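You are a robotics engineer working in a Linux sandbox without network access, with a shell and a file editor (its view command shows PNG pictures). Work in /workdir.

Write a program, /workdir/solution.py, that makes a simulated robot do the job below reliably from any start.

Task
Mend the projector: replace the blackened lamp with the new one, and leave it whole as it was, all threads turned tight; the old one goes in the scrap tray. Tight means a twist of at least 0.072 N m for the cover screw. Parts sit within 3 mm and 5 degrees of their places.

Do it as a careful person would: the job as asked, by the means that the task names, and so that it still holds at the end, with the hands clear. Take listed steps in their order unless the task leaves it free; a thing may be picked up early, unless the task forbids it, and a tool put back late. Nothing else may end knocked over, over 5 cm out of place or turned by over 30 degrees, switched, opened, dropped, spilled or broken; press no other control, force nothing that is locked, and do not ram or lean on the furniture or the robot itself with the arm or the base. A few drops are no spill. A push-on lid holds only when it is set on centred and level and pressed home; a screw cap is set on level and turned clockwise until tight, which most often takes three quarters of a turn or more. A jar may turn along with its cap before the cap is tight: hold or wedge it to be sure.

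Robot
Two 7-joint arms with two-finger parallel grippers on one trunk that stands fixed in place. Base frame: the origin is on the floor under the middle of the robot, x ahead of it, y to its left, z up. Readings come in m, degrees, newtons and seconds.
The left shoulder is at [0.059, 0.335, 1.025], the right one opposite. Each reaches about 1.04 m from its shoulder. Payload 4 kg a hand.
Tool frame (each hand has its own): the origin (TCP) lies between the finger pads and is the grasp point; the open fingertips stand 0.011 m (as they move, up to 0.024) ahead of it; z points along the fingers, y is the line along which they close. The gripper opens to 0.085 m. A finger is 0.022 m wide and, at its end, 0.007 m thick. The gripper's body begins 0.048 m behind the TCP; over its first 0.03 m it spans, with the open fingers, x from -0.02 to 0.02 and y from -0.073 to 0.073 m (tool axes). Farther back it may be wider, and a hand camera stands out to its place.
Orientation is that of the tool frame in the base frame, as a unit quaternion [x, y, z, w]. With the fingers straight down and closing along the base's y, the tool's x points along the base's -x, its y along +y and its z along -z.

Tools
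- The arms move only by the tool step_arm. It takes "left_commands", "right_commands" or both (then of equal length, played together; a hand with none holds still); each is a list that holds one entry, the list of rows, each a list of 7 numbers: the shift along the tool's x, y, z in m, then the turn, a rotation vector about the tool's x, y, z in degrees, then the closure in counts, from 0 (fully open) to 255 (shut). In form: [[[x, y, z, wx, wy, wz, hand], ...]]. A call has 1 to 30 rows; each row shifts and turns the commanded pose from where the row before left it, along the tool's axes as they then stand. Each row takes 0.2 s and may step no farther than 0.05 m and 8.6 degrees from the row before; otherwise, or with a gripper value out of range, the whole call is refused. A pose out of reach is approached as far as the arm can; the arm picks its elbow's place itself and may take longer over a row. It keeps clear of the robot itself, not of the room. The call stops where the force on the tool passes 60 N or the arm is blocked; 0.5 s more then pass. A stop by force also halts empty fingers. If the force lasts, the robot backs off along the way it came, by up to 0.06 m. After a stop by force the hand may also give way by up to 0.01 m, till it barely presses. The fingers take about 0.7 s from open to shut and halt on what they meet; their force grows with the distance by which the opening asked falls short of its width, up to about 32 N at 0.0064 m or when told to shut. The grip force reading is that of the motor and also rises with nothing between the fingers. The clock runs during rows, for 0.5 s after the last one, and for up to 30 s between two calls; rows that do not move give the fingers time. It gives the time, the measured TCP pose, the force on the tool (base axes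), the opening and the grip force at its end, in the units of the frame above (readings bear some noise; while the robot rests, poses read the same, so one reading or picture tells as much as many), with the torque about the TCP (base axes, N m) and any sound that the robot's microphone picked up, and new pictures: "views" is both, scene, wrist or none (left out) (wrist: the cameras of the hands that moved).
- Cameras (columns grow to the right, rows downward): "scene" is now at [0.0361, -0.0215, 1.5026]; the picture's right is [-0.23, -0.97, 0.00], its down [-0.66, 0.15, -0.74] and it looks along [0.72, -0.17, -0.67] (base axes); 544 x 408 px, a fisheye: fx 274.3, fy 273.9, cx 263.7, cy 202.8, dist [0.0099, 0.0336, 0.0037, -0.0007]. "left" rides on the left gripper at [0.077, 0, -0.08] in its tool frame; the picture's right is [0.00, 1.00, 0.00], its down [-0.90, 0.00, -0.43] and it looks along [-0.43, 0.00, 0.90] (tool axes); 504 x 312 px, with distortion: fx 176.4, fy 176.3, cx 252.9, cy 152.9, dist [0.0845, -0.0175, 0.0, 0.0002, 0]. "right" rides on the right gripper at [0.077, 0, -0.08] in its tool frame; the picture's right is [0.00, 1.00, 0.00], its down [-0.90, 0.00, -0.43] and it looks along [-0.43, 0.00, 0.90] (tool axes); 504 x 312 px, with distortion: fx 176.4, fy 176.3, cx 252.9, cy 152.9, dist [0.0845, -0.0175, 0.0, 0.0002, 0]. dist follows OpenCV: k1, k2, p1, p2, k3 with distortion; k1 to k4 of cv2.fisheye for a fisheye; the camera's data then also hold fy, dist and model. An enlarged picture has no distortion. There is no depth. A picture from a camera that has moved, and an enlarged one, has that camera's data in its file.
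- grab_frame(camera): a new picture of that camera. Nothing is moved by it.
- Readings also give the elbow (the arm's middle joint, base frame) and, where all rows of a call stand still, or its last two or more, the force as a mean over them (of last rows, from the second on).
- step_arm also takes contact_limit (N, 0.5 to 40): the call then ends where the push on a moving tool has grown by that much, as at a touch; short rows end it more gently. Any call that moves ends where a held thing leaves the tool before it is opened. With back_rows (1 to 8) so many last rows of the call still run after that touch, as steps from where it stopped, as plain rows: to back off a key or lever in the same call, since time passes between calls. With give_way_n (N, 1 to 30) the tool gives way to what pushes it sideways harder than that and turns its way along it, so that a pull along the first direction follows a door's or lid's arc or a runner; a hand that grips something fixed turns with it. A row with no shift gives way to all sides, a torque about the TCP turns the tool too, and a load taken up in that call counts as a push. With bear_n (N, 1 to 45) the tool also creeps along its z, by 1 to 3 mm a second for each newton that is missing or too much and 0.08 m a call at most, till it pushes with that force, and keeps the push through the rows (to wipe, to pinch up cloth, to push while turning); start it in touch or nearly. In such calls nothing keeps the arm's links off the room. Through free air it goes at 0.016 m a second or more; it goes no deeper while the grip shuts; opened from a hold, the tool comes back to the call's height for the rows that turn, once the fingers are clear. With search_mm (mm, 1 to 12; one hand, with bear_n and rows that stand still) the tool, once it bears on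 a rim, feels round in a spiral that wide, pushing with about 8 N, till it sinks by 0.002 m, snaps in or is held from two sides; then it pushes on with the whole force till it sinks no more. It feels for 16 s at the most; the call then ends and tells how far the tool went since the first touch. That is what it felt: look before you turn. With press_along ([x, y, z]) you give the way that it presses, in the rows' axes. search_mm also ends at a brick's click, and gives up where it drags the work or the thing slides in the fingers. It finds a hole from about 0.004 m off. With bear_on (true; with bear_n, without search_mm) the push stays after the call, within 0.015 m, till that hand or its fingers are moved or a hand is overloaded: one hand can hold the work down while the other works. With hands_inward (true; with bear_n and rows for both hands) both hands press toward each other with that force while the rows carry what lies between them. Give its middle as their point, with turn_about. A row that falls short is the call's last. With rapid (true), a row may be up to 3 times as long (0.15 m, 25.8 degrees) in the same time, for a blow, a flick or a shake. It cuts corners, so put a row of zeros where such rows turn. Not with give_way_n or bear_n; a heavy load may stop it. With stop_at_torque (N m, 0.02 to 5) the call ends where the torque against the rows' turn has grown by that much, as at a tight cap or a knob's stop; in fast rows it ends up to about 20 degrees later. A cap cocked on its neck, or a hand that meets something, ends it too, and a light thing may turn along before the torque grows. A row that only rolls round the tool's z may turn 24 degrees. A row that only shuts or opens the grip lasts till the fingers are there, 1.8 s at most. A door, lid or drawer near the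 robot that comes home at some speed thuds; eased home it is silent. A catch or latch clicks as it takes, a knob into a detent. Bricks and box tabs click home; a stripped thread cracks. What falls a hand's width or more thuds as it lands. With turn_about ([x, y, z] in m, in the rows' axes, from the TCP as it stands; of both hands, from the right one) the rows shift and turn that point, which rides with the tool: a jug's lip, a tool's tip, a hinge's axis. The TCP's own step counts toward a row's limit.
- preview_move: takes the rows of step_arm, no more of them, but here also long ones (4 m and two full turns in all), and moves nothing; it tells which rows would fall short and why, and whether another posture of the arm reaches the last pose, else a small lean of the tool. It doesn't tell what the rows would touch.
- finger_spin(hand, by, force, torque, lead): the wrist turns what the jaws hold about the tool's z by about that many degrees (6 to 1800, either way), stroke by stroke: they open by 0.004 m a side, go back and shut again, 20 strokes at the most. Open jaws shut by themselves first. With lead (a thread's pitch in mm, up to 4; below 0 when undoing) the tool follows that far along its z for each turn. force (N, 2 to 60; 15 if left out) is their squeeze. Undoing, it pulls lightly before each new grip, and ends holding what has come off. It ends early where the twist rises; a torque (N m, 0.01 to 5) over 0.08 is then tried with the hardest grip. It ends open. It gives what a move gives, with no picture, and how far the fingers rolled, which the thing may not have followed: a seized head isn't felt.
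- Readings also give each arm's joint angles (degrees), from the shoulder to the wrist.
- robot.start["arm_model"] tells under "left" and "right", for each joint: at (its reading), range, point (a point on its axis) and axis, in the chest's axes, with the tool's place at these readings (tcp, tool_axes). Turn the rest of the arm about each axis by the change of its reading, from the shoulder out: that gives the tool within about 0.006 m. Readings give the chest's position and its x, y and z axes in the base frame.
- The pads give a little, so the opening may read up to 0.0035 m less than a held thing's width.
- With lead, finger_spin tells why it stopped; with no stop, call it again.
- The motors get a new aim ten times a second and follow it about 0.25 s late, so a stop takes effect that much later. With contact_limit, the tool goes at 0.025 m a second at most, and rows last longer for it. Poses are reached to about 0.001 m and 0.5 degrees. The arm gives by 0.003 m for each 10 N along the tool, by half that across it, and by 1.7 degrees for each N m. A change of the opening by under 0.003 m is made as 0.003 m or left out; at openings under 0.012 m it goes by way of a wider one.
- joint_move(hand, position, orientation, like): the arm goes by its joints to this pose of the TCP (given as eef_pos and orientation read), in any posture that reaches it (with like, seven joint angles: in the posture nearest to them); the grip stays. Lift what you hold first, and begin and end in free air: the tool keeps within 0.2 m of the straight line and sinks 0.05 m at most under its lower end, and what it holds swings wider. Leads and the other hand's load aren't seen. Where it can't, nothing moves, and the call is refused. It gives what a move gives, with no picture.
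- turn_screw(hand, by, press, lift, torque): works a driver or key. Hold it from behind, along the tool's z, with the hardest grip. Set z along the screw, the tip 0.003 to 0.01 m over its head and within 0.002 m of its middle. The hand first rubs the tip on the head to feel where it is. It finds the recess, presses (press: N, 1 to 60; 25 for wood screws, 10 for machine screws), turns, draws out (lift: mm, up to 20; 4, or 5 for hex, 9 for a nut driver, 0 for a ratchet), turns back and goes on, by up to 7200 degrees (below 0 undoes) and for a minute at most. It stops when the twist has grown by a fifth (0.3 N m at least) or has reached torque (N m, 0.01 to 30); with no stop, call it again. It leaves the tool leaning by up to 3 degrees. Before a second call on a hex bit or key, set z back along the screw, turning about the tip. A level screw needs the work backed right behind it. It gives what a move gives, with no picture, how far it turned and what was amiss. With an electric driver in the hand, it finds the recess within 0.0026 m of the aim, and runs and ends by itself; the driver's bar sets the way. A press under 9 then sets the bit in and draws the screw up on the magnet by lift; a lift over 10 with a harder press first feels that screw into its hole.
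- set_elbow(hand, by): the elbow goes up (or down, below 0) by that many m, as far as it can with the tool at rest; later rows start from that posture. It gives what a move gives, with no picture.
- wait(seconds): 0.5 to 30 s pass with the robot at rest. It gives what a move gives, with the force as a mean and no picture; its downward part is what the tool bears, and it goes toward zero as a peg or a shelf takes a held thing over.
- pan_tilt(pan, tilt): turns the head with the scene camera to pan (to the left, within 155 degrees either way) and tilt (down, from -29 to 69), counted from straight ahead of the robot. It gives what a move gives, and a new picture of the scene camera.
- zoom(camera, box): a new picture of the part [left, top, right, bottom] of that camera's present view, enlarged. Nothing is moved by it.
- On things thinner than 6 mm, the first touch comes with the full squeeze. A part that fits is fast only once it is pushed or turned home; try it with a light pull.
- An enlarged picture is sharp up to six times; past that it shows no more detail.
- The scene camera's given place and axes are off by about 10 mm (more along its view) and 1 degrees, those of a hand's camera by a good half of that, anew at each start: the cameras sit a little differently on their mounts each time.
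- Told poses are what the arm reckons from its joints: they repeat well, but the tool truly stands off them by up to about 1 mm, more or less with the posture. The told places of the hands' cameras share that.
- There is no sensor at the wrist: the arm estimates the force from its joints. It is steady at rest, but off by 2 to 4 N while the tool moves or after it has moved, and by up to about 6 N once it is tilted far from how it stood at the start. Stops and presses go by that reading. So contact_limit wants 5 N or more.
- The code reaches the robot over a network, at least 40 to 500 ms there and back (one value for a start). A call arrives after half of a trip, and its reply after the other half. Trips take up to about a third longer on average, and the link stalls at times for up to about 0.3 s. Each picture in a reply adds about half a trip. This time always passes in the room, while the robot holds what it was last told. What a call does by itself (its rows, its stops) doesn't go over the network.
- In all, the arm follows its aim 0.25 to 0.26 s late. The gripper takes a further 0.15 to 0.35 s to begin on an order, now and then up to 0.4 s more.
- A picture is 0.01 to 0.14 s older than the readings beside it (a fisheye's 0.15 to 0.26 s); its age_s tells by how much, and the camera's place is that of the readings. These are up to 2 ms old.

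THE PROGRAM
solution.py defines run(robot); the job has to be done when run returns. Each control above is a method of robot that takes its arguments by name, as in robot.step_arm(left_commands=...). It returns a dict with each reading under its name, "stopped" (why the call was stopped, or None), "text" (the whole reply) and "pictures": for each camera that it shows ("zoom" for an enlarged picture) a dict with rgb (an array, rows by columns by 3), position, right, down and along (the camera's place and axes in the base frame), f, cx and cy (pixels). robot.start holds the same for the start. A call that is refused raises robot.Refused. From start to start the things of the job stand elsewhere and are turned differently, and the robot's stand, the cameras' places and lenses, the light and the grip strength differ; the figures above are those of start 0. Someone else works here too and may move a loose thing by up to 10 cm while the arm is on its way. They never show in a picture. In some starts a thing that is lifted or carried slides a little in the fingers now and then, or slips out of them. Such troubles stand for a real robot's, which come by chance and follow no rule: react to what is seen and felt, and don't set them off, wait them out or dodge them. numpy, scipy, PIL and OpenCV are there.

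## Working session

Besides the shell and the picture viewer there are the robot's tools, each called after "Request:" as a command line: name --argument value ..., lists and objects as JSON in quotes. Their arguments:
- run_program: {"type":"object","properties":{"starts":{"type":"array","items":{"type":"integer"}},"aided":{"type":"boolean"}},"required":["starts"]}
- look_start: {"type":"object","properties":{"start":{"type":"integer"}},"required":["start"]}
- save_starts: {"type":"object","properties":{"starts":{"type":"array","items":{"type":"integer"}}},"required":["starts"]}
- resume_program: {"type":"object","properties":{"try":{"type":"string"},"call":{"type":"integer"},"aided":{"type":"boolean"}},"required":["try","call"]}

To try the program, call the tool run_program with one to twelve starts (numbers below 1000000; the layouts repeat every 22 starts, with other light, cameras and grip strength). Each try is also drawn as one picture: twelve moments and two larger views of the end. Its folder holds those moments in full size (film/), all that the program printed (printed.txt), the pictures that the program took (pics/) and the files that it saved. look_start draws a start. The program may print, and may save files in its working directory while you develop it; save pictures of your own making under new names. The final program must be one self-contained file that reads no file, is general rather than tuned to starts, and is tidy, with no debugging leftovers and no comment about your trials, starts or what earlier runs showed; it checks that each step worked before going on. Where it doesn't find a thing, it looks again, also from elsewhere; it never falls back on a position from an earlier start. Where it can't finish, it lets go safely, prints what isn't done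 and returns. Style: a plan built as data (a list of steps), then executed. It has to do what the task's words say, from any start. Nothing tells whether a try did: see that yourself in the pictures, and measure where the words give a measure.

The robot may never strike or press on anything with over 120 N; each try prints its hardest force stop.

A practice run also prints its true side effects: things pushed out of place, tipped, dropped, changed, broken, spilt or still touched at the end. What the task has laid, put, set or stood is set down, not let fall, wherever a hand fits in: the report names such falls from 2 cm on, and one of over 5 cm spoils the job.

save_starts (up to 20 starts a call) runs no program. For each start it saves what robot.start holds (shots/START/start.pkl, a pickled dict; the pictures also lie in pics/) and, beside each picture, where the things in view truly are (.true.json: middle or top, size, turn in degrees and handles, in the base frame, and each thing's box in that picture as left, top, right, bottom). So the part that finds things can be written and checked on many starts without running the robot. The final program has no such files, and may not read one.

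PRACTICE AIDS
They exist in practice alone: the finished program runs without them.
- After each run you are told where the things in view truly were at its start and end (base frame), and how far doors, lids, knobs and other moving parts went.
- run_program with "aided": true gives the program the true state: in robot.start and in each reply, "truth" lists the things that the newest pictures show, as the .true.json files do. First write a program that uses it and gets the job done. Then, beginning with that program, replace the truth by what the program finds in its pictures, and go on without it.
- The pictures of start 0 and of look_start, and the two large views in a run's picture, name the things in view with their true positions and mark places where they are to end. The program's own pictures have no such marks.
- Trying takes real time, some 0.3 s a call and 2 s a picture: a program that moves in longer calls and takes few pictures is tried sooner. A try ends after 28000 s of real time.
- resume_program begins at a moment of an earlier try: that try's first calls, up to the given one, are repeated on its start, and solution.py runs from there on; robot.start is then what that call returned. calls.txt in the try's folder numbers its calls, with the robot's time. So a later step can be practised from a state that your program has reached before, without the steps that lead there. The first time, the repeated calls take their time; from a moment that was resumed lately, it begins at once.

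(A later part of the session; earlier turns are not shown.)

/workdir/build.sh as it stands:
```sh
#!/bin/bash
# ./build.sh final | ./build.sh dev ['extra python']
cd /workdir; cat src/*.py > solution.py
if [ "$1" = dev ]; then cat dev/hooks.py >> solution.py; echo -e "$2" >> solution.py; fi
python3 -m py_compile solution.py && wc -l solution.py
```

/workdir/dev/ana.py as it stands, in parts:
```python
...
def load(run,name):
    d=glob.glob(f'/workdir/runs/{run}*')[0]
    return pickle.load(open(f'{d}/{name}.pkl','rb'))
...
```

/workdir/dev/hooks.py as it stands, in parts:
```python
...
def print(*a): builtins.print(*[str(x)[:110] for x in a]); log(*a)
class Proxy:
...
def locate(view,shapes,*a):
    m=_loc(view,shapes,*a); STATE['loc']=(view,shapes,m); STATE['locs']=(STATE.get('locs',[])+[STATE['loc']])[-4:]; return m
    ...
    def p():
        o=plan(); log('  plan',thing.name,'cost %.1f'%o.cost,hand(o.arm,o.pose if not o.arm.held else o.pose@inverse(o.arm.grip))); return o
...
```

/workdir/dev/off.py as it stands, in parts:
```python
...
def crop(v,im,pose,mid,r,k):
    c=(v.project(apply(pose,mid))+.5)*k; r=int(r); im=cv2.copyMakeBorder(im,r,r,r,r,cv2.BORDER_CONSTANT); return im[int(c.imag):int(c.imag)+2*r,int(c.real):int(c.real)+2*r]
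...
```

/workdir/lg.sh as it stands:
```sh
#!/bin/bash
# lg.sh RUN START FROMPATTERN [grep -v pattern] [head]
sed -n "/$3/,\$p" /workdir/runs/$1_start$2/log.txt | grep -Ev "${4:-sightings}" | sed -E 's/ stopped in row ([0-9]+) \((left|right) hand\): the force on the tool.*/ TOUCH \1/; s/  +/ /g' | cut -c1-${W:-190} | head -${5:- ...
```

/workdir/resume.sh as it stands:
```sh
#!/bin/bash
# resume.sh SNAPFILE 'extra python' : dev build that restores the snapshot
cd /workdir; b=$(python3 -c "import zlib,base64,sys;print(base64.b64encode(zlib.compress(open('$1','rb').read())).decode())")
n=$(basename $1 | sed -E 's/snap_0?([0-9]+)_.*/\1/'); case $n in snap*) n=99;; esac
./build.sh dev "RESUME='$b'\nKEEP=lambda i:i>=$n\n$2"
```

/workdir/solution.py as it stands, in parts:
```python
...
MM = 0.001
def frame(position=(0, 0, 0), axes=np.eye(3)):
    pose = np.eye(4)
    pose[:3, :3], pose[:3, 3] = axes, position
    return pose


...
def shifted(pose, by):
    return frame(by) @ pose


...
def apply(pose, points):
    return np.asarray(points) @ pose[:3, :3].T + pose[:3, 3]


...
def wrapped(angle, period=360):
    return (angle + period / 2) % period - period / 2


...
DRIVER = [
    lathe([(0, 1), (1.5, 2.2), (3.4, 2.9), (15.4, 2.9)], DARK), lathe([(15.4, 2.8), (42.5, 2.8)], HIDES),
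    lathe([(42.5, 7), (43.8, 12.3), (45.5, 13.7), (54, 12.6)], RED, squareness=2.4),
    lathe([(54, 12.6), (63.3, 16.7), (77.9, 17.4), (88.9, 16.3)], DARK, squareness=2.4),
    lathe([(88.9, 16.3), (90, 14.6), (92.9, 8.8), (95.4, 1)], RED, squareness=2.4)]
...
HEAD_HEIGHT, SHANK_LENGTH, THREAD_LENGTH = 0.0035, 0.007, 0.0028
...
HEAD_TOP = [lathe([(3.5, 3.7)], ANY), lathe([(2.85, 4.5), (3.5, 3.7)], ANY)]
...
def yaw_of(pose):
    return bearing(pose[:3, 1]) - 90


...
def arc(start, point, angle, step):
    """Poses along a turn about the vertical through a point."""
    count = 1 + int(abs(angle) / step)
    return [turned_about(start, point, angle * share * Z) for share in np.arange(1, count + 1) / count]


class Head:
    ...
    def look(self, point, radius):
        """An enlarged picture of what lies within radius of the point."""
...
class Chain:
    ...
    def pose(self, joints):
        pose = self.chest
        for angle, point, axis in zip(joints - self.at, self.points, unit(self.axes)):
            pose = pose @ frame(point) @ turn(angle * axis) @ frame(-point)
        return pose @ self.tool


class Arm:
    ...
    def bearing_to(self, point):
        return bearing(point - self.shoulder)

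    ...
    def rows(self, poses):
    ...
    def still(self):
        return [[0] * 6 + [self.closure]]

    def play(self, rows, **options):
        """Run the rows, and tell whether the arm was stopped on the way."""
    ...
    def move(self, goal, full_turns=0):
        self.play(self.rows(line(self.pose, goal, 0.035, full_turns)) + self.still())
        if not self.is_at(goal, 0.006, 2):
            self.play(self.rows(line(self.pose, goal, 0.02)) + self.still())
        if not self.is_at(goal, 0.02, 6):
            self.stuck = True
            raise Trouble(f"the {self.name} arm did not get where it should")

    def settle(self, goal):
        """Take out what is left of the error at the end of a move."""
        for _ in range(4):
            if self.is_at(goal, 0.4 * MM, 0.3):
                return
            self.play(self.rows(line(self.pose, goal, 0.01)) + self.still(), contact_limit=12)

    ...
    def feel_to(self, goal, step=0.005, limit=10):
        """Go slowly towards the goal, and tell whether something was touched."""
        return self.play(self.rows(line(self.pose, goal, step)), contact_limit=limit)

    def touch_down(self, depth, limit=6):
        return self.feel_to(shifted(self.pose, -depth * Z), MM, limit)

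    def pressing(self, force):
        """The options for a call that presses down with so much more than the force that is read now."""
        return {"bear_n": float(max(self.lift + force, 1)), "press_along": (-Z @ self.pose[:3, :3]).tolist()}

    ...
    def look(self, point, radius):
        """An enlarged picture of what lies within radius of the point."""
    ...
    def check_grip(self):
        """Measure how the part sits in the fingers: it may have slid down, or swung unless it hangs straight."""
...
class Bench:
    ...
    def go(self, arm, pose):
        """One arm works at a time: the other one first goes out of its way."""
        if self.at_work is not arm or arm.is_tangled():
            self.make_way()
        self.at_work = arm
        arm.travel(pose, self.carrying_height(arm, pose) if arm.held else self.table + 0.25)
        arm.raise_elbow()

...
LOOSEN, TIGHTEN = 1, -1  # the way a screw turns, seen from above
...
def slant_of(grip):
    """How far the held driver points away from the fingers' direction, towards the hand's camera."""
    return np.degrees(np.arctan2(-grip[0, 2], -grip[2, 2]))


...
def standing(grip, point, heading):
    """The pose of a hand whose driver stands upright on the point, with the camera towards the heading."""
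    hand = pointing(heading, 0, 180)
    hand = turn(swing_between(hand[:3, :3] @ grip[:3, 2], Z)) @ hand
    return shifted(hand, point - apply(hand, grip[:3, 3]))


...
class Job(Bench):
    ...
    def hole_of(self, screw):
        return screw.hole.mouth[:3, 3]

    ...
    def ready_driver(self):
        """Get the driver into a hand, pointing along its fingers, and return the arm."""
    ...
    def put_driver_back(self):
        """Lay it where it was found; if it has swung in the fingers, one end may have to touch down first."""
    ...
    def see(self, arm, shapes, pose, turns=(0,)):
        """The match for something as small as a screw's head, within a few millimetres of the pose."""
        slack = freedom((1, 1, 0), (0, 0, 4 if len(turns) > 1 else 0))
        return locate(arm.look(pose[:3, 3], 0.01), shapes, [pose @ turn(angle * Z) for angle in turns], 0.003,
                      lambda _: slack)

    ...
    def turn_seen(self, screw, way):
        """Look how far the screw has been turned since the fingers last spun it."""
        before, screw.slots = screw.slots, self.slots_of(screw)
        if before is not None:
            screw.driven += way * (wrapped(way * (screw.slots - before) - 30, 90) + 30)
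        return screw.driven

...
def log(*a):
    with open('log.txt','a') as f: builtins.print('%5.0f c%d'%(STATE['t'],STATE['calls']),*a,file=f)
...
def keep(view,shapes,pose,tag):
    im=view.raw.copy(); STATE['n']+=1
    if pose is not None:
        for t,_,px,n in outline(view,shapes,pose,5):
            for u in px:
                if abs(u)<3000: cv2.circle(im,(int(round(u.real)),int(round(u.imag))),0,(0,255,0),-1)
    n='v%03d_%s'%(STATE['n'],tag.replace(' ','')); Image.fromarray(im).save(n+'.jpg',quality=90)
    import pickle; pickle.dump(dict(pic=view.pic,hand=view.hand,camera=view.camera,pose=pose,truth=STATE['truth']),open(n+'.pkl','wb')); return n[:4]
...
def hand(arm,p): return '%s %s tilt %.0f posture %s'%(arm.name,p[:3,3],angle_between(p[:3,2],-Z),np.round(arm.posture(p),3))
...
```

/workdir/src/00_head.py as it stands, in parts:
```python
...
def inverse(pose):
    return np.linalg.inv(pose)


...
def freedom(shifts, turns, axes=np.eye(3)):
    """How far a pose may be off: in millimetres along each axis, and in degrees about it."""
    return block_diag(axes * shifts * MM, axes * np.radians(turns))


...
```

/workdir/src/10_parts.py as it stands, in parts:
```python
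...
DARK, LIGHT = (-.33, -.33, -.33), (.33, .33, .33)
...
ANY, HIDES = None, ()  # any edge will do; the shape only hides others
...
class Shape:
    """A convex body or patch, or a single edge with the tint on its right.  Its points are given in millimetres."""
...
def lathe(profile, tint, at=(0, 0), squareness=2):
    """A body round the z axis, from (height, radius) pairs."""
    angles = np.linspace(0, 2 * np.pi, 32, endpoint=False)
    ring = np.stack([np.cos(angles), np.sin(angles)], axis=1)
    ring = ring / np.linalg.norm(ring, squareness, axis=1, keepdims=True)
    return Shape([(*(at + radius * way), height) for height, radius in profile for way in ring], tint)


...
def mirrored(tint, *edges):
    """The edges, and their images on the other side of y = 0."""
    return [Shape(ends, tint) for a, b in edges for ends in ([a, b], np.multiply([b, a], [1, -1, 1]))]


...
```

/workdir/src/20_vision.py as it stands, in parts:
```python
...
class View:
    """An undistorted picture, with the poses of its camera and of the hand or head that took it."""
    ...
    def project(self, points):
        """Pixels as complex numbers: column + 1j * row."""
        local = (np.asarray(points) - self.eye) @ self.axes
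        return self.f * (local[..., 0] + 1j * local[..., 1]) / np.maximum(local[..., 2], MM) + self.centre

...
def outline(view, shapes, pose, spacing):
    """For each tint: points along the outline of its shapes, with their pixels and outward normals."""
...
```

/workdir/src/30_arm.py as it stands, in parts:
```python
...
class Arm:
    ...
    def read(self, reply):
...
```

```bash
cd /workdir; cat > dev/q1.py <<'EOF'

RUB=[(r*np.cos(a),r*np.sin(a),0) for r,a in zip(np.interp(range(20),(0,12,16,19),(.5,2,2,0)),.9*np.arange(20))]
def tipof(arm): return apply(arm.pose,arm.grip[:3,3])
def EXPERIMENT(job):
    arm=job.ready_driver()
    for screw,way in product(job.screws,(LOOSEN,TIGHTEN)):
        job.turn_seen(screw,way); before=screw.driven
        head=job.hole_of(screw)+HEAD_HEIGHT*Z; angle=way*55
        easiest=arm.bearing_to(head)-angle/2
        start=easiest+wrapped(yaw_of(job.projector.pose)+screw.slots-way*12-easiest,90)
        spot=job.hole_of(screw)-0.013*np.sign(screw.hole.offset[1,3])*job.projector.pose[:3,1]
        job.go(arm,standing(arm.grip,spot+.02*Z,start)); arm.check_grip()
        log('grip tip',arm.grip[:3,3],'slant %.1f'%slant_of(arm.grip))
        arm.move(standing(arm.grip,spot+.006*Z,start)); arm.touch_down(.015,5)
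        log('cover touch',((tipof(arm)-spot)*1000).round(1))
        v=arm.look(tipof(arm),.01); keep(v,DRIVER,v.hand@arm.grip,'tip')
        arm.move(standing(arm.grip,head+.010*Z,start))
        m=job.see(arm,HEAD_TOP,job.projector.pose@frame(screw.hole.offset[:3,3]))
        arm.settle(standing(arm.grip,head+.004*Z,start)); pressing=arm.pressing(8)
        arm.touch_down(.012,5)
        v=arm.look(tipof(arm),.01); keep(v,DRIVER,v.hand@arm.grip,'on')
        arm.play(arm.still()*2+arm.rows([shifted(arm.pose,MM*np.array(at)) for at in RUB]),**pressing)
        v=arm.look(tipof(arm),.01); keep(v,DRIVER,v.hand@arm.grip,'rubbed')
        arm.play(arm.rows(arc(arm.pose,tipof(arm),angle,2.5)),**pressing)
        arm.play(arm.rows(arc(arm.pose,tipof(arm),-way*5,2.5)))
        v=arm.look(tipof(arm),.01); keep(v,DRIVER,v.hand@arm.grip,'turned')
        arm.feel_to(shifted(arm.pose,.012*Z),.002,30); arm.move(shifted(arm.pose,.02*Z))
        log('TURNED %.0f'%(job.turn_seen(screw,way)-before))
    job.put_driver_back()
EOF
./resume.sh runs/068_start0/snap_04_c71.pkl 'KEEP=lambda i:False'; cat dev/q1.py >> solution.py; python3 -m pyflakes solution.py | grep -i undefined
```

```text
2260 solution.py
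python3.13: No module named pyflakes
```

Request:
resume_program --try "068_start0" --call 71 --aided true

```text
start 0: the program ran to its end; ended at 381 s after 178 calls; force stops 0; side effects: none; picture: runs/069_start0/film.png
truly, at the start (base frame, m): projector middle [0.638, 0.055, 0.81], turned -82.0 degrees; lamp middle [0.787, -0.163, 0.776], turned 168.0 degrees; lamp cover middle [0.646, -0.004, 0.843], turned -82.0 degrees; cover screw middle [0.666, -0.038, 0.882], turned -82.0 degrees; cover screw middle [0.626, 0.03, 0.882], turned -82.0 degrees; scrap tray top [0.707, 0.282, 0.744], turned -72.0 degrees; scrap tray middle [0.707, 0.282, 0.752], turned -72.0 degrees; stubby screwdriver middle [0.673, -0.19, 0.764], turned -84.0 degrees; projector board middle [0.675, -0.25, 0.75], turned -84.0 degrees
truly, at the end (base frame, m): projector middle [0.638, 0.055, 0.81], turned -82.0 degrees; lamp middle [0.788, -0.163, 0.776], turned 168.0 degrees; lamp cover middle [0.646, -0.004, 0.843], turned -82.0 degrees; cover screw middle [0.666, -0.037, 0.882], turned -120.0 degrees; cover screw middle [0.626, 0.03, 0.882], turned -86.0 degrees; scrap tray top [0.707, 0.282, 0.744], turned -72.0 degrees; stubby screwdriver middle [0.675, -0.188, 0.764], turned -84.0 degrees; projector board middle [0.675, -0.25, 0.75], turned -84.0 degrees; projector leaflet middle [0.964, -0.013, 0.873], turned -83.0 degrees; scrap tray middle [0.707, 0.282, 0.752], turned -72.0 degrees
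The projector is mended.
```

```bash
cd /workdir; W=200 ./lg.sh 069 0 'plan' 'plan proj|examine right proj' 150
```

```text
 108 c72 plan screwdriver cost 0.4 right [ 0.6675 -0.1575 0.7792] tilt 15 posture [ 0.655 62.35 15.401 68.444 -113.733]
 118 c76 ELBOW [41.5, 63.2, 55.2, 52.7, -32.8, 81.2, -86.7] [28.9, 56.5, 16.8, 51.8, 0.4, 76.2, -103.4] None
 118 c77 examine right screwdriver v001 score 0.76 [ 0.6771 -0.2358 0.7554] d 0.21 err [-0.6 1. -0.4] yaw 95.8/-84.0 tilt 83.5/0
 134 c87 taken screwdriver w 0.0356 g 31.8 j [29.5, 57.2, 17.6, 50.8, 0.0, 77.1, -103.7]
 134 c88 grip screwdriver v002 sc 0.87 moved [ 0.2 0.1 -0.9] turn [ 0. 0.2 -0.3] w 0.0356 new err [-0.4 1.4 -0.3] yaw 96.1/-83.0 tilt 83.8/0
 147 c92 right 30 {'contact_limit': 6} [0.6185, -0.1724, 0.8304] F [-1.0, 1.7, 0.4] T 0.23 w 0.0356 g 31.4 j [-19, 79, -21, 53, -42, 90, -51] TOUCH 19
 148 c93 right 4 {'bear_n': 20.0} [0.6187, -0.1731, 0.8301] F [-3.6, -0.7, 18.3] T 0.27 w 0.0356 g 31.8 j [-19, 79, -21, 52, -42, 91, -51] 
 150 c94 right 5 {'bear_n': 20.0} [0.6218, -0.1819, 0.829] F [-3.2, 0.1, 17.3] T 0.19 w 0.0351 g 31.6 j [-18, 75, -19, 54, -40, 87, -52] 
 152 c95 right 5 {'bear_n': 20.0} [0.6226, -0.1828, 0.8295] F [-1.3, -1.8, 18.7] T 0.22 w 0.0344 g 31.8 j [-14, 65, -14, 62, -35, 78, -54] 
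 153 c96 right 5 {'bear_n': 20.0} [0.6201, -0.1751, 0.8325] F [0.1, 1.3, 21.3] T 0.19 w 0.034 g 32.2 j [-6, 57, -8, 68, -30, 70, -60] 
 155 c97 right 5 {'bear_n': 20.0} [0.6212, -0.1777, 0.8323] F [1.7, 2.6, 18.6] T -0.03 w 0.0336 g 31.8 j [3, 51, -1, 71, -22, 64, -68] 
 157 c98 right 5 {'bear_n': 20.0} [0.6198, -0.1735, 0.8328] F [1.4, 1.6, 19.4] T -0.1 w 0.0336 g 31.5 j [16, 48, 7, 73, -14, 60, -79] 
 159 c101 grip screwdriver v003 sc 0.78 moved [-5.9 0.6 -3.1] turn [-0.1 -5. -0.6] w 0.0336 new err [-0.7 2.3 -0.1] yaw 105.3/106.0 tilt 16.4/97
 159 c101 swivelled right slant -10.0 tip [-0.016 -0.0005 0.0863] handle [-0.0025 -0. 0.0099] w 0.0336 g 31.6
 166 c106 slots 0 v005 score 0.74 bearing 7.7 off [-0.4 0.5] true [8.0] [(-82.0, 0, 0.887, [0.6, -0.5])]
 171 c110 grip screwdriver v006 sc 0.57 moved [-0.3 0.2 -0.3] turn [-0.1 -0.3 0.1] w 0.0336 new err [-2.8 1.4 -0.9] yaw 176.4/-7.0 tilt 0.1/81
 171 c110 grip tip [-0.0162 -0.0003 0.086 ] slant -10.2
 178 c112 right 16 {'contact_limit': 5} [0.6529, -0.0388, 0.971] F [-0.4, 1.1, 0.2] T 0.08 w 0.0336 g 31.7 j [28, 46, -1, 51, 6, 74, -35] TOUCH 11
 178 c112 cover touch [-0.5 0.4 0.1]
 179 c114 tip [-0.2 -1.2 9.7] heading -4
 179 c115 head v008 score 0.49 off [-1.2 -0.4 0. ] true [([1.8, -0.1, 0.4], -82.0, 0)]
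 181 c116 tip [0.3 0.5 4.8] heading -4
 182 c117 tip [0.4 0.5 2.8] heading -4
 183 c118 tip [-0.2 0.3 5.1] heading -4
 184 c119 tip [-0.1 -0.1 3.4] heading -4
 187 c120 right 13 {'contact_limit': 5} [0.666, -0.0378, 0.9749] F [0.3, 3.2, 0.8] T -0.08 w 0.0336 g 31.2 j [28, 48, 0, 47, 6, 77, -34] TOUCH 8
 187 c120 tip [-0.1 -0.2 0.5] heading -4
 192 c122 right 22 {'bear_n': 6.8} [0.6667, -0.0374, 0.9749] F [0.0, 2.5, 5.8] T -0.07 w 0.0336 g 32.1 j [28, 48, 0, 47, 6, 76, -34] 
 192 c122 tip [1. 0.3 0.5] heading -4
 198 c124 right 23 {'bear_n': 6.8} [0.6676, -0.0386, 0.9747] F [-0.3, 1.4, 5.3] T 0.03 w 0.0336 g 31.4 j [18, 49, -16, 47, 8, 76, 22] 
 198 c124 tip [ 1.8 -1.6 0.3] heading 51
 199 c125 right 3 {} [0.6676, -0.0383, 0.9748] F [-1.0, 0.5, 4.3] T 0.04 w 0.0336 g 31.4 j [19, 48, -14, 48, 8, 75, 17] 
 199 c125 tip [ 1.6 -1.5 0.4] heading 46
 202 c127 right 7 {'contact_limit': 30} [0.6667, -0.0374, 0.9823] F [0.0, 2.7, -1.5] T 0.02 w 0.0336 g 32.2 j [19, 48, -15, 46, 8, 77, 17] 
 202 c127 tip [ 0.2 -0.3 7.9] heading 46
 204 c131 slots 0 v013 score 0.79 bearing 7.8 off [-0.1 0.5] true [8.0] [(-82.0, 0, 0.887, [1.0, 1.0])]
 204 c131 TURNED 0
 204 c133 slots 0 v015 score 0.79 bearing 7.7 off [-0. 0.4] true [8.0] [(-82.0, 0, 0.887, [1.2, 0.9])]
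 210 c137 grip screwdriver v016 sc 0.76 moved [ 0.8 0.1 -0.1] turn [-0.1 0.4 -0.4] w 0.0336 new err [-2.2 0. -0.4] yaw -159.2/16.0 tilt 0.5/81
 210 c137 grip tip [-0.0154 -0.0003 0.0858] slant -9.9
 215 c139 right 16 {'contact_limit': 5} [0.653, -0.0394, 0.9712] F [-2.2, 1.6, 0.7] T 0.08 w 0.0336 g 32.0 j [23, 45, -7, 53, 7, 72, -10] TOUCH 11
 215 c139 cover touch [0.3 0.6 0.6]
 217 c141 tip [-0.7 -0.1 9.7] heading 20
 217 c142 head v018 score 0.30 off [-0.9 0.3 0. ] true [([2.1, 0.6, 0.3], -82.0, 0)]
 218 c143 tip [0.6 0.3 4.2] heading 20
 220 c144 tip [0.6 0.3 3.9] heading 20
 221 c145 tip [-0.3 -0.8 3.8] heading 20
 222 c146 tip [0.9 0.4 3.9] heading 20
 224 c147 right 13 {'contact_limit': 5} [0.6651, -0.0376, 0.9741] F [-1.0, 0.7, 0.9] T 0.05 w 0.0336 g 32.1 j [24, 47, -7, 49, 7, 74, -10] TOUCH 10
 224 c147 tip [-0.2 0.3 -0.1] heading 20
 230 c149 right 22 {'bear_n': 8.9} [0.6652, -0.0372, 0.9731] F [-3.4, -0.6, 7.8] T 0.02 w 0.0336 g 31.8 j [24, 47, -7, 49, 7, 74, -10] 
 230 c149 tip [-0.3 0.6 -1.1] heading 20
 236 c151 right 23 {'bear_n': 8.9} [0.6652, -0.0372, 0.9718] F [-2.8, 2.6, 9.3] T 0.4 w 0.0336 g 32.3 j [32, 52, 7, 39, 3, 85, -62] 
 236 c151 tip [ 0.1 1.3 -2.4] heading -34
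 237 c152 right 3 {} [0.6652, -0.0377, 0.9718] F [-2.1, 2.2, 9.0] T -0.03 w 0.0336 g 31.4 j [32, 51, 6, 41, 3, 83, -58] 
 237 c152 tip [ 0.2 1.3 -2.3] heading -31
 240 c154 right 7 {'contact_limit': 30} [0.6654, -0.0376, 0.9771] F [-0.6, 1.6, -0.8] T -0.12 w 0.0336 g 31.5 j [32, 51, 6, 40, 3, 84, -58] 
 240 c154 tip [0.4 1.2 3. ] heading -31
 244 c160 slots 0 v023 score 0.79 bearing 61.2 off [-0.3 0.4] true [59.0] [(-121.0, 0, 0.887, [0.8, 0.5])]
 244 c160 TURNED -37
 247 c163 slots 1 v025 score 0.81 bearing 7.6 off [ 0.1 -0.5] true [8.0] [(-82.0, 0, 0.887, [0.7, -0.6])]
 251 c167 grip screwdriver v026 sc 0.61 moved [-1.3 0.2 -0.4] turn [-0.1 -1.1 0.3] w 0.0336 new err [-2.2 1. -0.9] yaw 176.0/-7.0 tilt 0.8/82
 251 c167 grip tip [-0.0168 -0.0001 0.0854] slant -10.9
 258 c169 right 16 {'contact_limit': 5} [0.639, 0.0328, 0.971] F [-0.4, 2.7, 2.1] T -0.02 w 0.0336 g 32.0 j [36, 50, 1, 43, 6, 78, -40] TOUCH 12
 258 c169 cover touch [0.5 0.2 0.5]
 260 c171 tip [-0.7 0.6 9.4] heading -4
 260 c172 head v028 score 0.41 off [ 0.1 -0.4 0. ] true [([0.7, -0.2, 0.3], -82.0, 0)]
 261 c173 tip [ 0.4 -0.9 4.4] heading -4
 262 c174 tip [-0.8 0.8 3.9] heading -4
 264 c175 tip [0.4 0.3 3.6] heading -5
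 265 c176 tip [ 0.6 -0.7 4.7] heading -4
 267 c177 right 13 {'contact_limit': 5} [0.6247, 0.0304, 0.9734] F [1.3, 3.7, 1.3] T 0.01 w 0.0336 g 32.2 j [36, 48, 1, 48, 6, 76, -41] TOUCH 9
 267 c177 tip [-1.1 -0.4 -0.6] heading -4
 273 c179 right 22 {'bear_n': 7.2} [0.6246, 0.0304, 0.9729] F [-2.0, 2.1, 6.2] T -0.08 w 0.0336 g 31.3 j [36, 48, 1, 47, 6, 77, -41] 
 273 c179 tip [-1.3 -0.4 -1.1] heading -4
 278 c181 right 23 {'bear_n': 7.2} [0.6252, 0.0296, 0.9718] F [-3.2, 2.4, 6.5] T -0.1 w 0.0336 g 31.5 j [25, 47, -15, 51, 8, 73, 14] 
 278 c181 tip [-0.2 -1.6 -2.2] heading 51
 280 c182 right 3 {} [0.625, 0.0299, 0.9718] F [-2.7, 0.9, 6.8] T -0.12 w 0.0336 g 32.3 j [26, 47, -13, 52, 8, 72, 10] 
 280 c182 tip [-0.2 -1.5 -2.2] heading 46
 282 c184 right 7 {'contact_limit': 30} [0.6249, 0.0306, 0.9783] F [0.5, 1.8, -3.4] T -0.11 w 0.0336 g 32.0 j [26, 46, -13, 51, 8, 73, 10] 
 282 c184 tip [-0.3 -0.4 4.3] heading 46
 287 c190 slots 1 v033 score 0.80 bearing 41.3 off [ 0.2 -0.6] true [42.0] [(-48.0, 0, 0.887, [0.7, -0.3])]
 287 c190 TURNED 34
 287 c192 slots 1 v035 score 0.80 bearing 42.2 off [ 0.2 -0.6] true [42.0] [(-48.0, 0, 0.887, [0.7, -0.2])]
 292 c196 grip screwdriver v036 sc 0.79 moved [-0.2 -0.4 -0.3] turn [ 0.1 -0.3 0.4] w 0.0336 new err [-1.4 -0.5 -0.3] yaw -125.8/51.0 tilt 0.5/82
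 292 c196 grip tip [-0.0169 -0.0005 0.0852] slant -11.2
 298 c198 right 16 {'contact_limit': 5} [0.6383, 0.0319, 0.9711] F [-1.3, 1.2, 1.7] T 0.1 w 0.0336 g 31.9 j [25, 49, -15, 47, 8, 75, 20] TOUCH 9
 298 c198 cover touch [ 0.1 -0.7 1.6]
 299 c200 tip [0.1 0.4 9.7] heading 54
 299 c201 head v038 score 0.55 off [-0. -0.8 0. ] true [([0.7, 0.6, 1.1], -48.0, 0)]
 300 c202 tip [-0.7 0.5 3.9] heading 54
 302 c203 tip [ 1.2 -0.3 4. ] heading 54
 303 c204 tip [-0.5 0.4 3.4] heading 54
 304 c205 tip [-0.2 -0.4 5. ] heading 55
 307 c206 right 13 {'contact_limit': 5} [0.625, 0.0289, 0.9729] F [0.1, 3.1, -0.3] T 0.12 w 0.0336 g 31.3 j [24, 47, -16, 51, 8, 72, 19] TOUCH 10
 307 c206 tip [-0.8 -1. -0.1] heading 55
 312 c208 right 22 {'bear_n': 6.0} [0.6252, 0.0295, 0.9729] F [-1.7, 1.4, 5.7] T -0.08 w 0.0336 g 31.9 j [24, 47, -15, 51, 8, 72, 19] 
 312 c208 tip [-0.4 -0.9 -0.1] heading 55
 318 c210 right 23 {'bear_n': 6.0} [0.6252, 0.0298, 0.972] F [-1.7, 1.6, 6.6] T 0.07 w 0.0336 g 31.9 j [36, 47, 1, 50, 5, 74, -36] 
 318 c210 tip [-0.3 0.3 -1. ] heading -0
 319 c211 right 3 {} [0.6254, 0.0301, 0.972] F [-2.8, 1.2, 3.5] T 0.06 w 0.0336 g 32.1 j [35, 47, 0, 50, 6, 74, -32] 
 319 c211 tip [-0.1 0.6 -1. ] heading 4
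 322 c213 right 7 {'contact_limit': 30} [0.6256, 0.0297, 0.9806] F [-1.3, 2.4, -2.9] T -0.07 w 0.0336 g 31.7 j [35, 46, 0, 49, 6, 75, -32] 
 322 c213 tip [0.3 0.1 7.6] heading 4
 324 c217 slots 1 v043 score 0.80 bearing 4.5 off [ 0. -0.7] true [4.0] [(-86.0, 0, 0.887, [0.9, -0.8])]
 324 c217 TURNED -38
 324 c218 grip screwdriver v044 sc 0.63 moved [-1.4 -0.3 -0.1] turn [-0. -0.8 1.7] w 0.0336 new err [-2. 0.5 -0.5] yaw 178.5/-6.0 tilt 2.0/83
 338 c221 right 30 {'contact_limit': 6} [0.621, -0.2348, 0.8334] F [0.9, 2.7, 0.1] T -0.07 w 0.0336 g 31.6 j [36, 51, 27, 77, 4, 57, -95] TOUCH 20
 339 c222 right 4 {'bear_n': 20.9} [0.6211, -0.2336, 0.833] F [-3.9, 3.5, 20.5] T -0.17 w 0.0336 g 32.3 j [36, 52, 27, 76, 4, 58, -96] 
 341 c223 right 5 {'bear_n': 20.9} [0.6225, -0.2377, 0.8323] F [-2.8, 3.8, 19.3] T -0.14 w 0.0336 g 31.3 j [25, 48, 19, 78, -4, 56, -85] 
 343 c224 right 5 {'bear_n': 20.9} [0.6228, -0.2394, 0.8303] F [-1.7, 2.9, 17.4] T -0.06 w 0.0336 g 32.0 j [13, 48, 10, 76, -12, 59, -74] 
 344 c225 right 5 {'bear_n': 20.9} [0.6229, -0.2418, 0.828] F [0.6, 2.8, 17.8] T 0.08 w 0.0336 g 32.2 j [2, 50, 3, 73, -20, 64, -65] 
 346 c226 right 5 {'bear_n': 20.9} [0.6234, -0.2457, 0.8262] F [2.1, 3.4, 18.0] T 0.18 w 0.0336 g 31.6 j [-7, 55, -3, 68, -26, 71, -58] 
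 348 c227 right 5 {'bear_n': 20.9} [0.6234, -0.2462, 0.8235] F [0.7, 3.7, 17.7] T 0.2 w 0.0336 g 31.8 j [-14, 62, -8, 62, -32, 79, -53] 
 350 c228 right 5 {'bear_n': 20.9} [0.6229, -0.248, 0.8209] F [0.6, 2.7, 19.1] T 0.12 w 0.0336 g 31.9 j [-19, 71, -12, 54, -36, 88, -50] 
 352 c231 grip screwdriver v045 sc 0.89 moved [-6.8 -0.5 -6.9] turn [-0.2 -1.4 -0.5] w 0.0336 new err [-0.3 3.2 0.1] yaw 104.5/-75.0 tilt 10.3/73
 352 c231 swivelled right slant 66.9 tip [ 0.0632 -0.0014 0.0345] handle [-0.0081 -0. 0.0041] w 0.0336 g 31.6
 352 c231 taken screwdriver w 0.0336 g 31.6 j [-19.6, 68.3, -12.2, 54.1, -36.6, 90.4, -52.0]
 352 c232 grip screwdriver v046 sc 0.87 moved [ 0.8 -0. -1.2] turn [-0. 0.8 0. ] w 0.0336 new err [-0.1 2.5 -1. ] yaw 104.5/-75.0 tilt 11.1/73
 361 c237 grip screwdriver v047 sc 0.85 moved [ 0.3 0. -0.6] turn [ 0. 0.5 -0.1] w 0.0336 new err [ 0.1 1.6 -1.7] yaw 96.1/-84.0 tilt 84.4/9
 375 c244 right 30 {'contact_limit': 6} [0.6699, -0.1649, 0.7785] F [-1.3, 3.1, 2.0] T 0.05 w 0.0336 g 32.0 j [29, 64, 19, 53, -2, 70, -104] TOUCH 15
 381 c249 examine right screwdriver v048 score 0.84 [ 0.6786 -0.2345 0.7603] d 0.20 err [-1. 0.4 4.4] yaw 95.5/-84.0 tilt 83.7/0
 381 c249 END real 393
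```

```bash
cd /workdir; python3 - <<'EOF'
import pickle,glob
from PIL import Image
fs=sorted(glob.glob('runs/069_start0/v0[0-2]*.pkl'))
fs=[f for f in fs if any(k in f for k in('tip','head','on','rubbed','turned'))][:10]
W=Image.new('RGB',(5*300,2*312))
for i,f in enumerate(fs):
    d=pickle.load(open(f,'rb')); im=Image.fromarray(d['pic']['rgb']); W.paste(im.crop((102,0,402,312)),(300*(i%5),312*(i//5))); print(f[-16:],im.size,round(d['pic']['f']))
W.save('pics/m.png')
EOF
```

```text
rt0/v007_tip.pkl (504, 313) 1063
t0/v008_head.pkl (504, 313) 1063
art0/v009_on.pkl (504, 313) 1063
/v010_rubbed.pkl (504, 313) 1063
/v011_turned.pkl (504, 313) 1063
rt0/v017_tip.pkl (504, 313) 1062
t0/v018_head.pkl (504, 313) 1063
art0/v019_on.pkl (504, 313) 1062
/v020_rubbed.pkl (504, 313) 1062
/v021_turned.pkl (504, 313) 1062
```

View /workdir/pics/m.png

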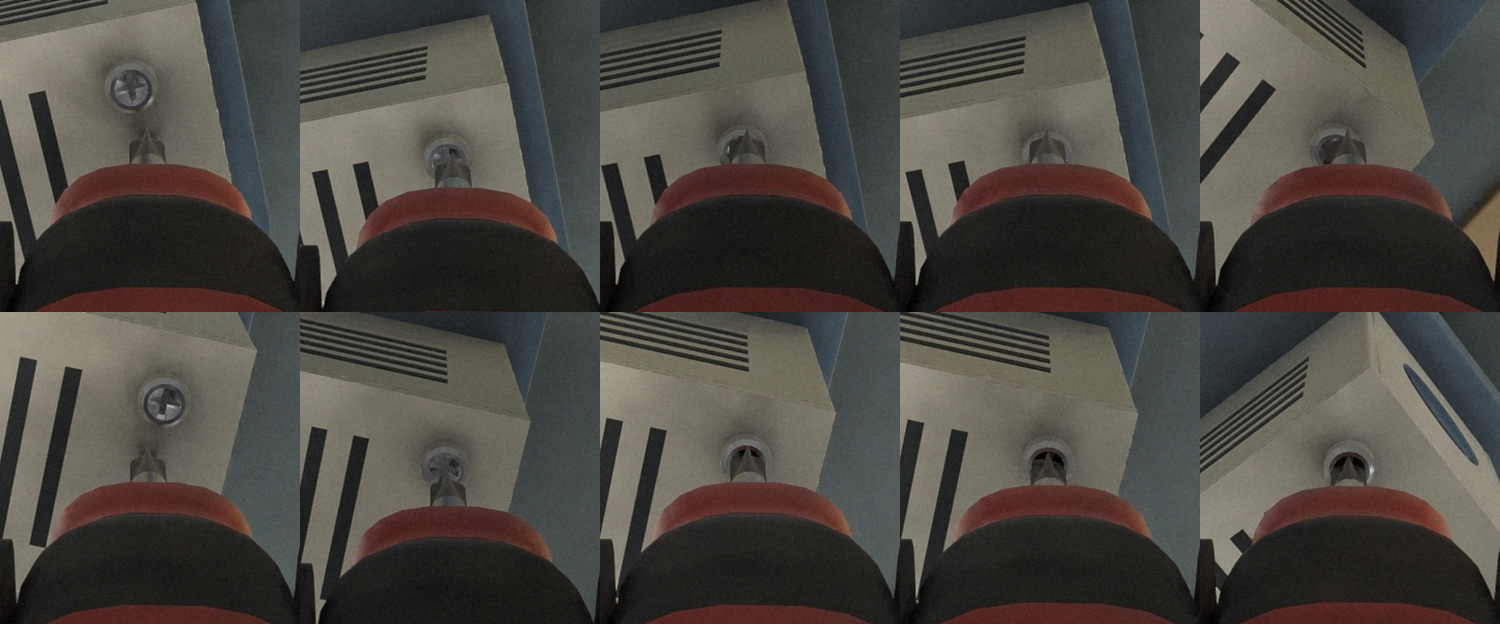

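```bash
cd /workdir; cat > /tmp/b1.py <<'EOF'
exec(open('/workdir/dev/tour.py').read())
import glob
from PIL import Image
fs=sorted(glob.glob('runs/069_start0/v0*_tip.pkl'))+sorted(glob.glob('runs/069_start0/v0*_turned.pkl'))
W=Image.new('RGB',(4*360,2*360))
for i,f in enumerate(fs):
    d=pickle.load(open(f,'rb')); v=View(d['pic'],d['hand'],inverse(d['hand'])@d['camera'])
    im=np.clip(d['pic']['rgb']*2.0,0,255).astype(np.uint8); c=v.project(d['pose'][:3,3]); x0,y0=int(c.real)-45,int(c.imag)-45
    big=cv2.resize(im[y0:y0+90,x0:x0+90],None,fx=4,fy=4,interpolation=cv2.INTER_CUBIC)
    for t,_,px,n in outline(v,DRIVER,d['pose'],3):
        for u in px:
            if abs(u)<3000: cv2.circle(big,(int((u.real-x0+.5)*4),int((u.imag-y0+.5)*4)),1,(0,255,0),-1)
    cv2.circle(big,(int((c.real-x0+.5)*4),int((c.imag-y0+.5)*4)),2,(255,0,0),-1)
    W.paste(Image.fromarray(big),(360*(i%4),360*(i//4)))
W.save('pics/m.png')
EOF
python3 /tmp/b1.py
```

```text
(no output)
```

View /workdir/pics/m.png

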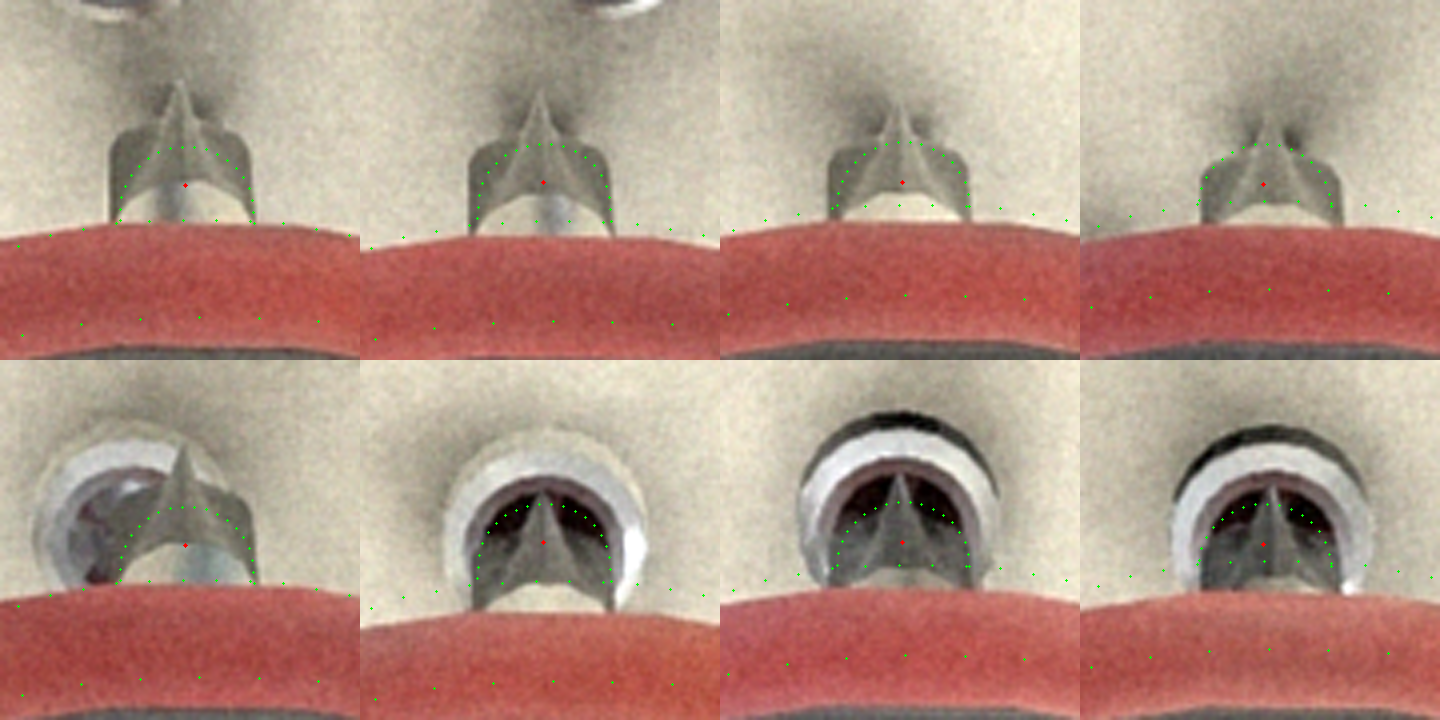

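```bash
cd /workdir; cat > /tmp/b2.py <<'EOF'
exec(open('/workdir/dev/tour.py').read())
import glob,sys
from PIL import Image
BIT=[Shape([(0,s*y,z) for z,y in ((0,1),(1.5,2.2),(3.4,3),(15.4,3)) for s in(-1,1)],DARK),lathe([(15.4,2.8),(42.5,2.8)],LIGHT),lathe([(42.5,7),(43.8,12.3),(45.5,13.7)],HIDES,squareness=2.4)]
fs=sorted(glob.glob(sys.argv[1]))[:12]
W=Image.new('RGB',(4*360,((len(fs)+3)//4)*360))
for i,f in enumerate(fs):
    d=pickle.load(open(f,'rb')); v=View(d['pic'],d['hand'],inverse(d['hand'])@d['camera'])
    m=locate(v,BIT,[d['pose']],.004,lambda p:freedom((2,2,0),(0,0,0))); p=m.pose
    print(f[-22:],'%.2f'%m.score,(d['hand'][:3,:3].T@(p-d['pose'])[:3,3]*1000).round(1),(apply(inverse(d['hand']),p[:3,3])*1000).round(1))
    im=np.clip(d['pic']['rgb']*(150/d['pic']['rgb'][:150].mean()),0,255).astype(np.uint8); c=v.project(d['pose'][:3,3]); x0,y0=int(c.real)-45,int(c.imag)-45
    big=cv2.resize(im[y0:y0+90,x0:x0+90],None,fx=4,fy=4,interpolation=cv2.INTER_CUBIC); c=v.project(p[:3,3])
    for t,_,px,n in outline(v,BIT,p,2):
        for u in px:
            if abs(u)<3000: cv2.circle(big,(int((u.real-x0+.5)*4),int((u.imag-y0+.5)*4)),1,(0,255,0),-1)
    cv2.circle(big,(int((c.real-x0+.5)*4),int((c.imag-y0+.5)*4)),2,(255,0,0),-1)
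    W.paste(Image.fromarray(big),(360*(i%4),360*(i//4)))
W.save('pics/m.png')
EOF
python3 /tmp/b2.py 'runs/069_start0/v0*_t*.pkl'
```

```text
69_start0/v007_tip.pkl 0.22 [-1.3 -0.3 -0.2] [-17.6  -0.6  85.7]
start0/v011_turned.pkl 0.34 [ 3.6 -2.   0.6] [-12.6  -2.4  86.6]
69_start0/v017_tip.pkl 0.16 [ 4.5 -2.9  0.8] [-10.9  -3.1  86.6]
start0/v021_turned.pkl 0.51 [ 2.9 -0.   0.5] [-12.5  -0.3  86.3]
69_start0/v027_tip.pkl 0.44 [-1.6 -2.  -0.3] [-18.4  -2.1  85.1]
start0/v031_turned.pkl 0.08 [3.9 0.2 0.7] [-12.9   0.1  86.2]
69_start0/v037_tip.pkl 0.35 [-1.6 -1.6 -0.3] [-18.5  -2.1  84.9]
start0/v041_turned.pkl 0.12 [3.  0.8 0.6] [-13.9   0.3  85.8]
```

View /workdir/pics/m.png

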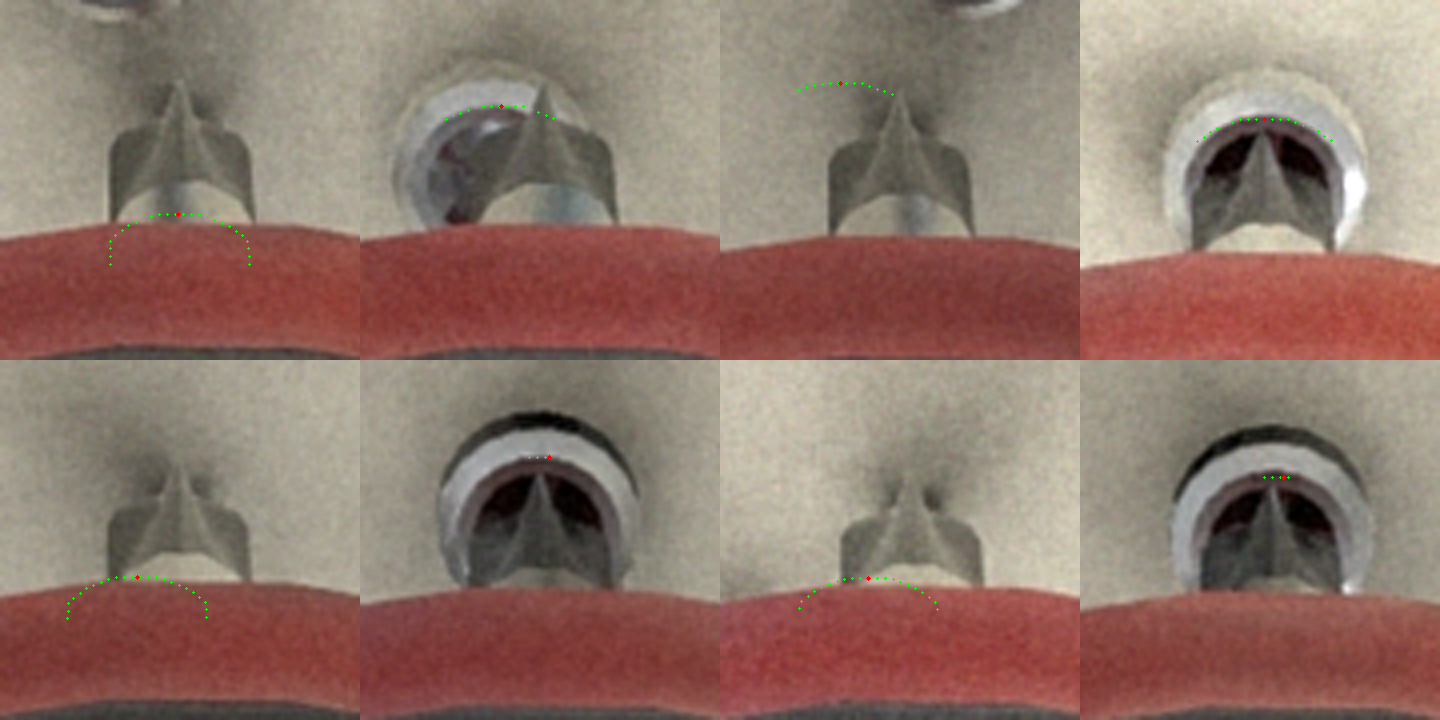

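```bash
cd /workdir; python3 - <<'EOF'
s=open('/tmp/b2.py').read()
a=s.index('BIT='); b=s.index('\n',a)
s=s[:a]+'''BIT=mirrored(DARK,[(0,3.05,11),(0,3.05,3.6)],[(0,2.9,2.6),(0,1.5,0.4)])+mirrored(LIGHT,[(-1.4,2.4,15.4),(-2.5,1.2,15.4)],[(-2.6,1.1,15.4),(-2.8,0,15.4)])
if len(sys.argv)>2: BIT=[Shape(b.points[::-1]/MM,b.tint) for b in BIT]'''+s[b:]
open('/tmp/b2.py','w').write(s)
EOF
python3 /tmp/b2.py 'runs/069_start0/v0*_t*.pkl' 1;echo;  python3 /tmp/b2.py 'runs/069_start0/v0*_t*.pkl'
```

```text
69_start0/v007_tip.pkl 0.70 [ 2.9 -0.3  0.5] [-13.4  -0.7  86.5]
start0/v011_turned.pkl 0.59 [ 2.8 -0.2  0.5] [-13.5  -0.5  86.5]
69_start0/v017_tip.pkl 0.90 [ 2.1 -0.2  0.4] [-13.3  -0.5  86.2]
start0/v021_turned.pkl 0.57 [ 0.6 -0.1  0.1] [-14.8  -0.4  85.9]
69_start0/v027_tip.pkl 0.95 [ 1.9 -0.3  0.4] [-14.9  -0.4  85.8]
start0/v031_turned.pkl 0.80 [ 3.6 -0.2  0.7] [-13.2  -0.3  86.1]
69_start0/v037_tip.pkl 0.85 [1.4 0.3 0.3] [-15.6  -0.3  85.4]
start0/v041_turned.pkl 0.50 [0.7 0.2 0.1] [-16.3  -0.3  85.3]

69_start0/v007_tip.pkl 0.53 [0.7 3.  0.1] [-15.6   2.6  86.1]
start0/v011_turned.pkl 0.60 [ 0.7 -0.4  0.1] [-15.6  -0.7  86.1]
69_start0/v017_tip.pkl 0.48 [ 0.   1.4 -0. ] [-15.4   1.1  85.8]
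start0/v021_turned.pkl 0.47 [-0.6  0.8 -0.1] [-16.1   0.5  85.7]
69_start0/v027_tip.pkl 0.45 [-0.7 -0.1 -0.1] [-17.5  -0.2  85.3]
start0/v031_turned.pkl 0.27 [ 0.1 -0.8  0. ] [-16.7  -0.9  85.5]
69_start0/v037_tip.pkl 0.44 [0.3 4.2 0.1] [-16.7   3.7  85.3]
start0/v041_turned.pkl 0.43 [ 5.1 -0.1  1. ] [-11.8  -0.7  86.2]
```

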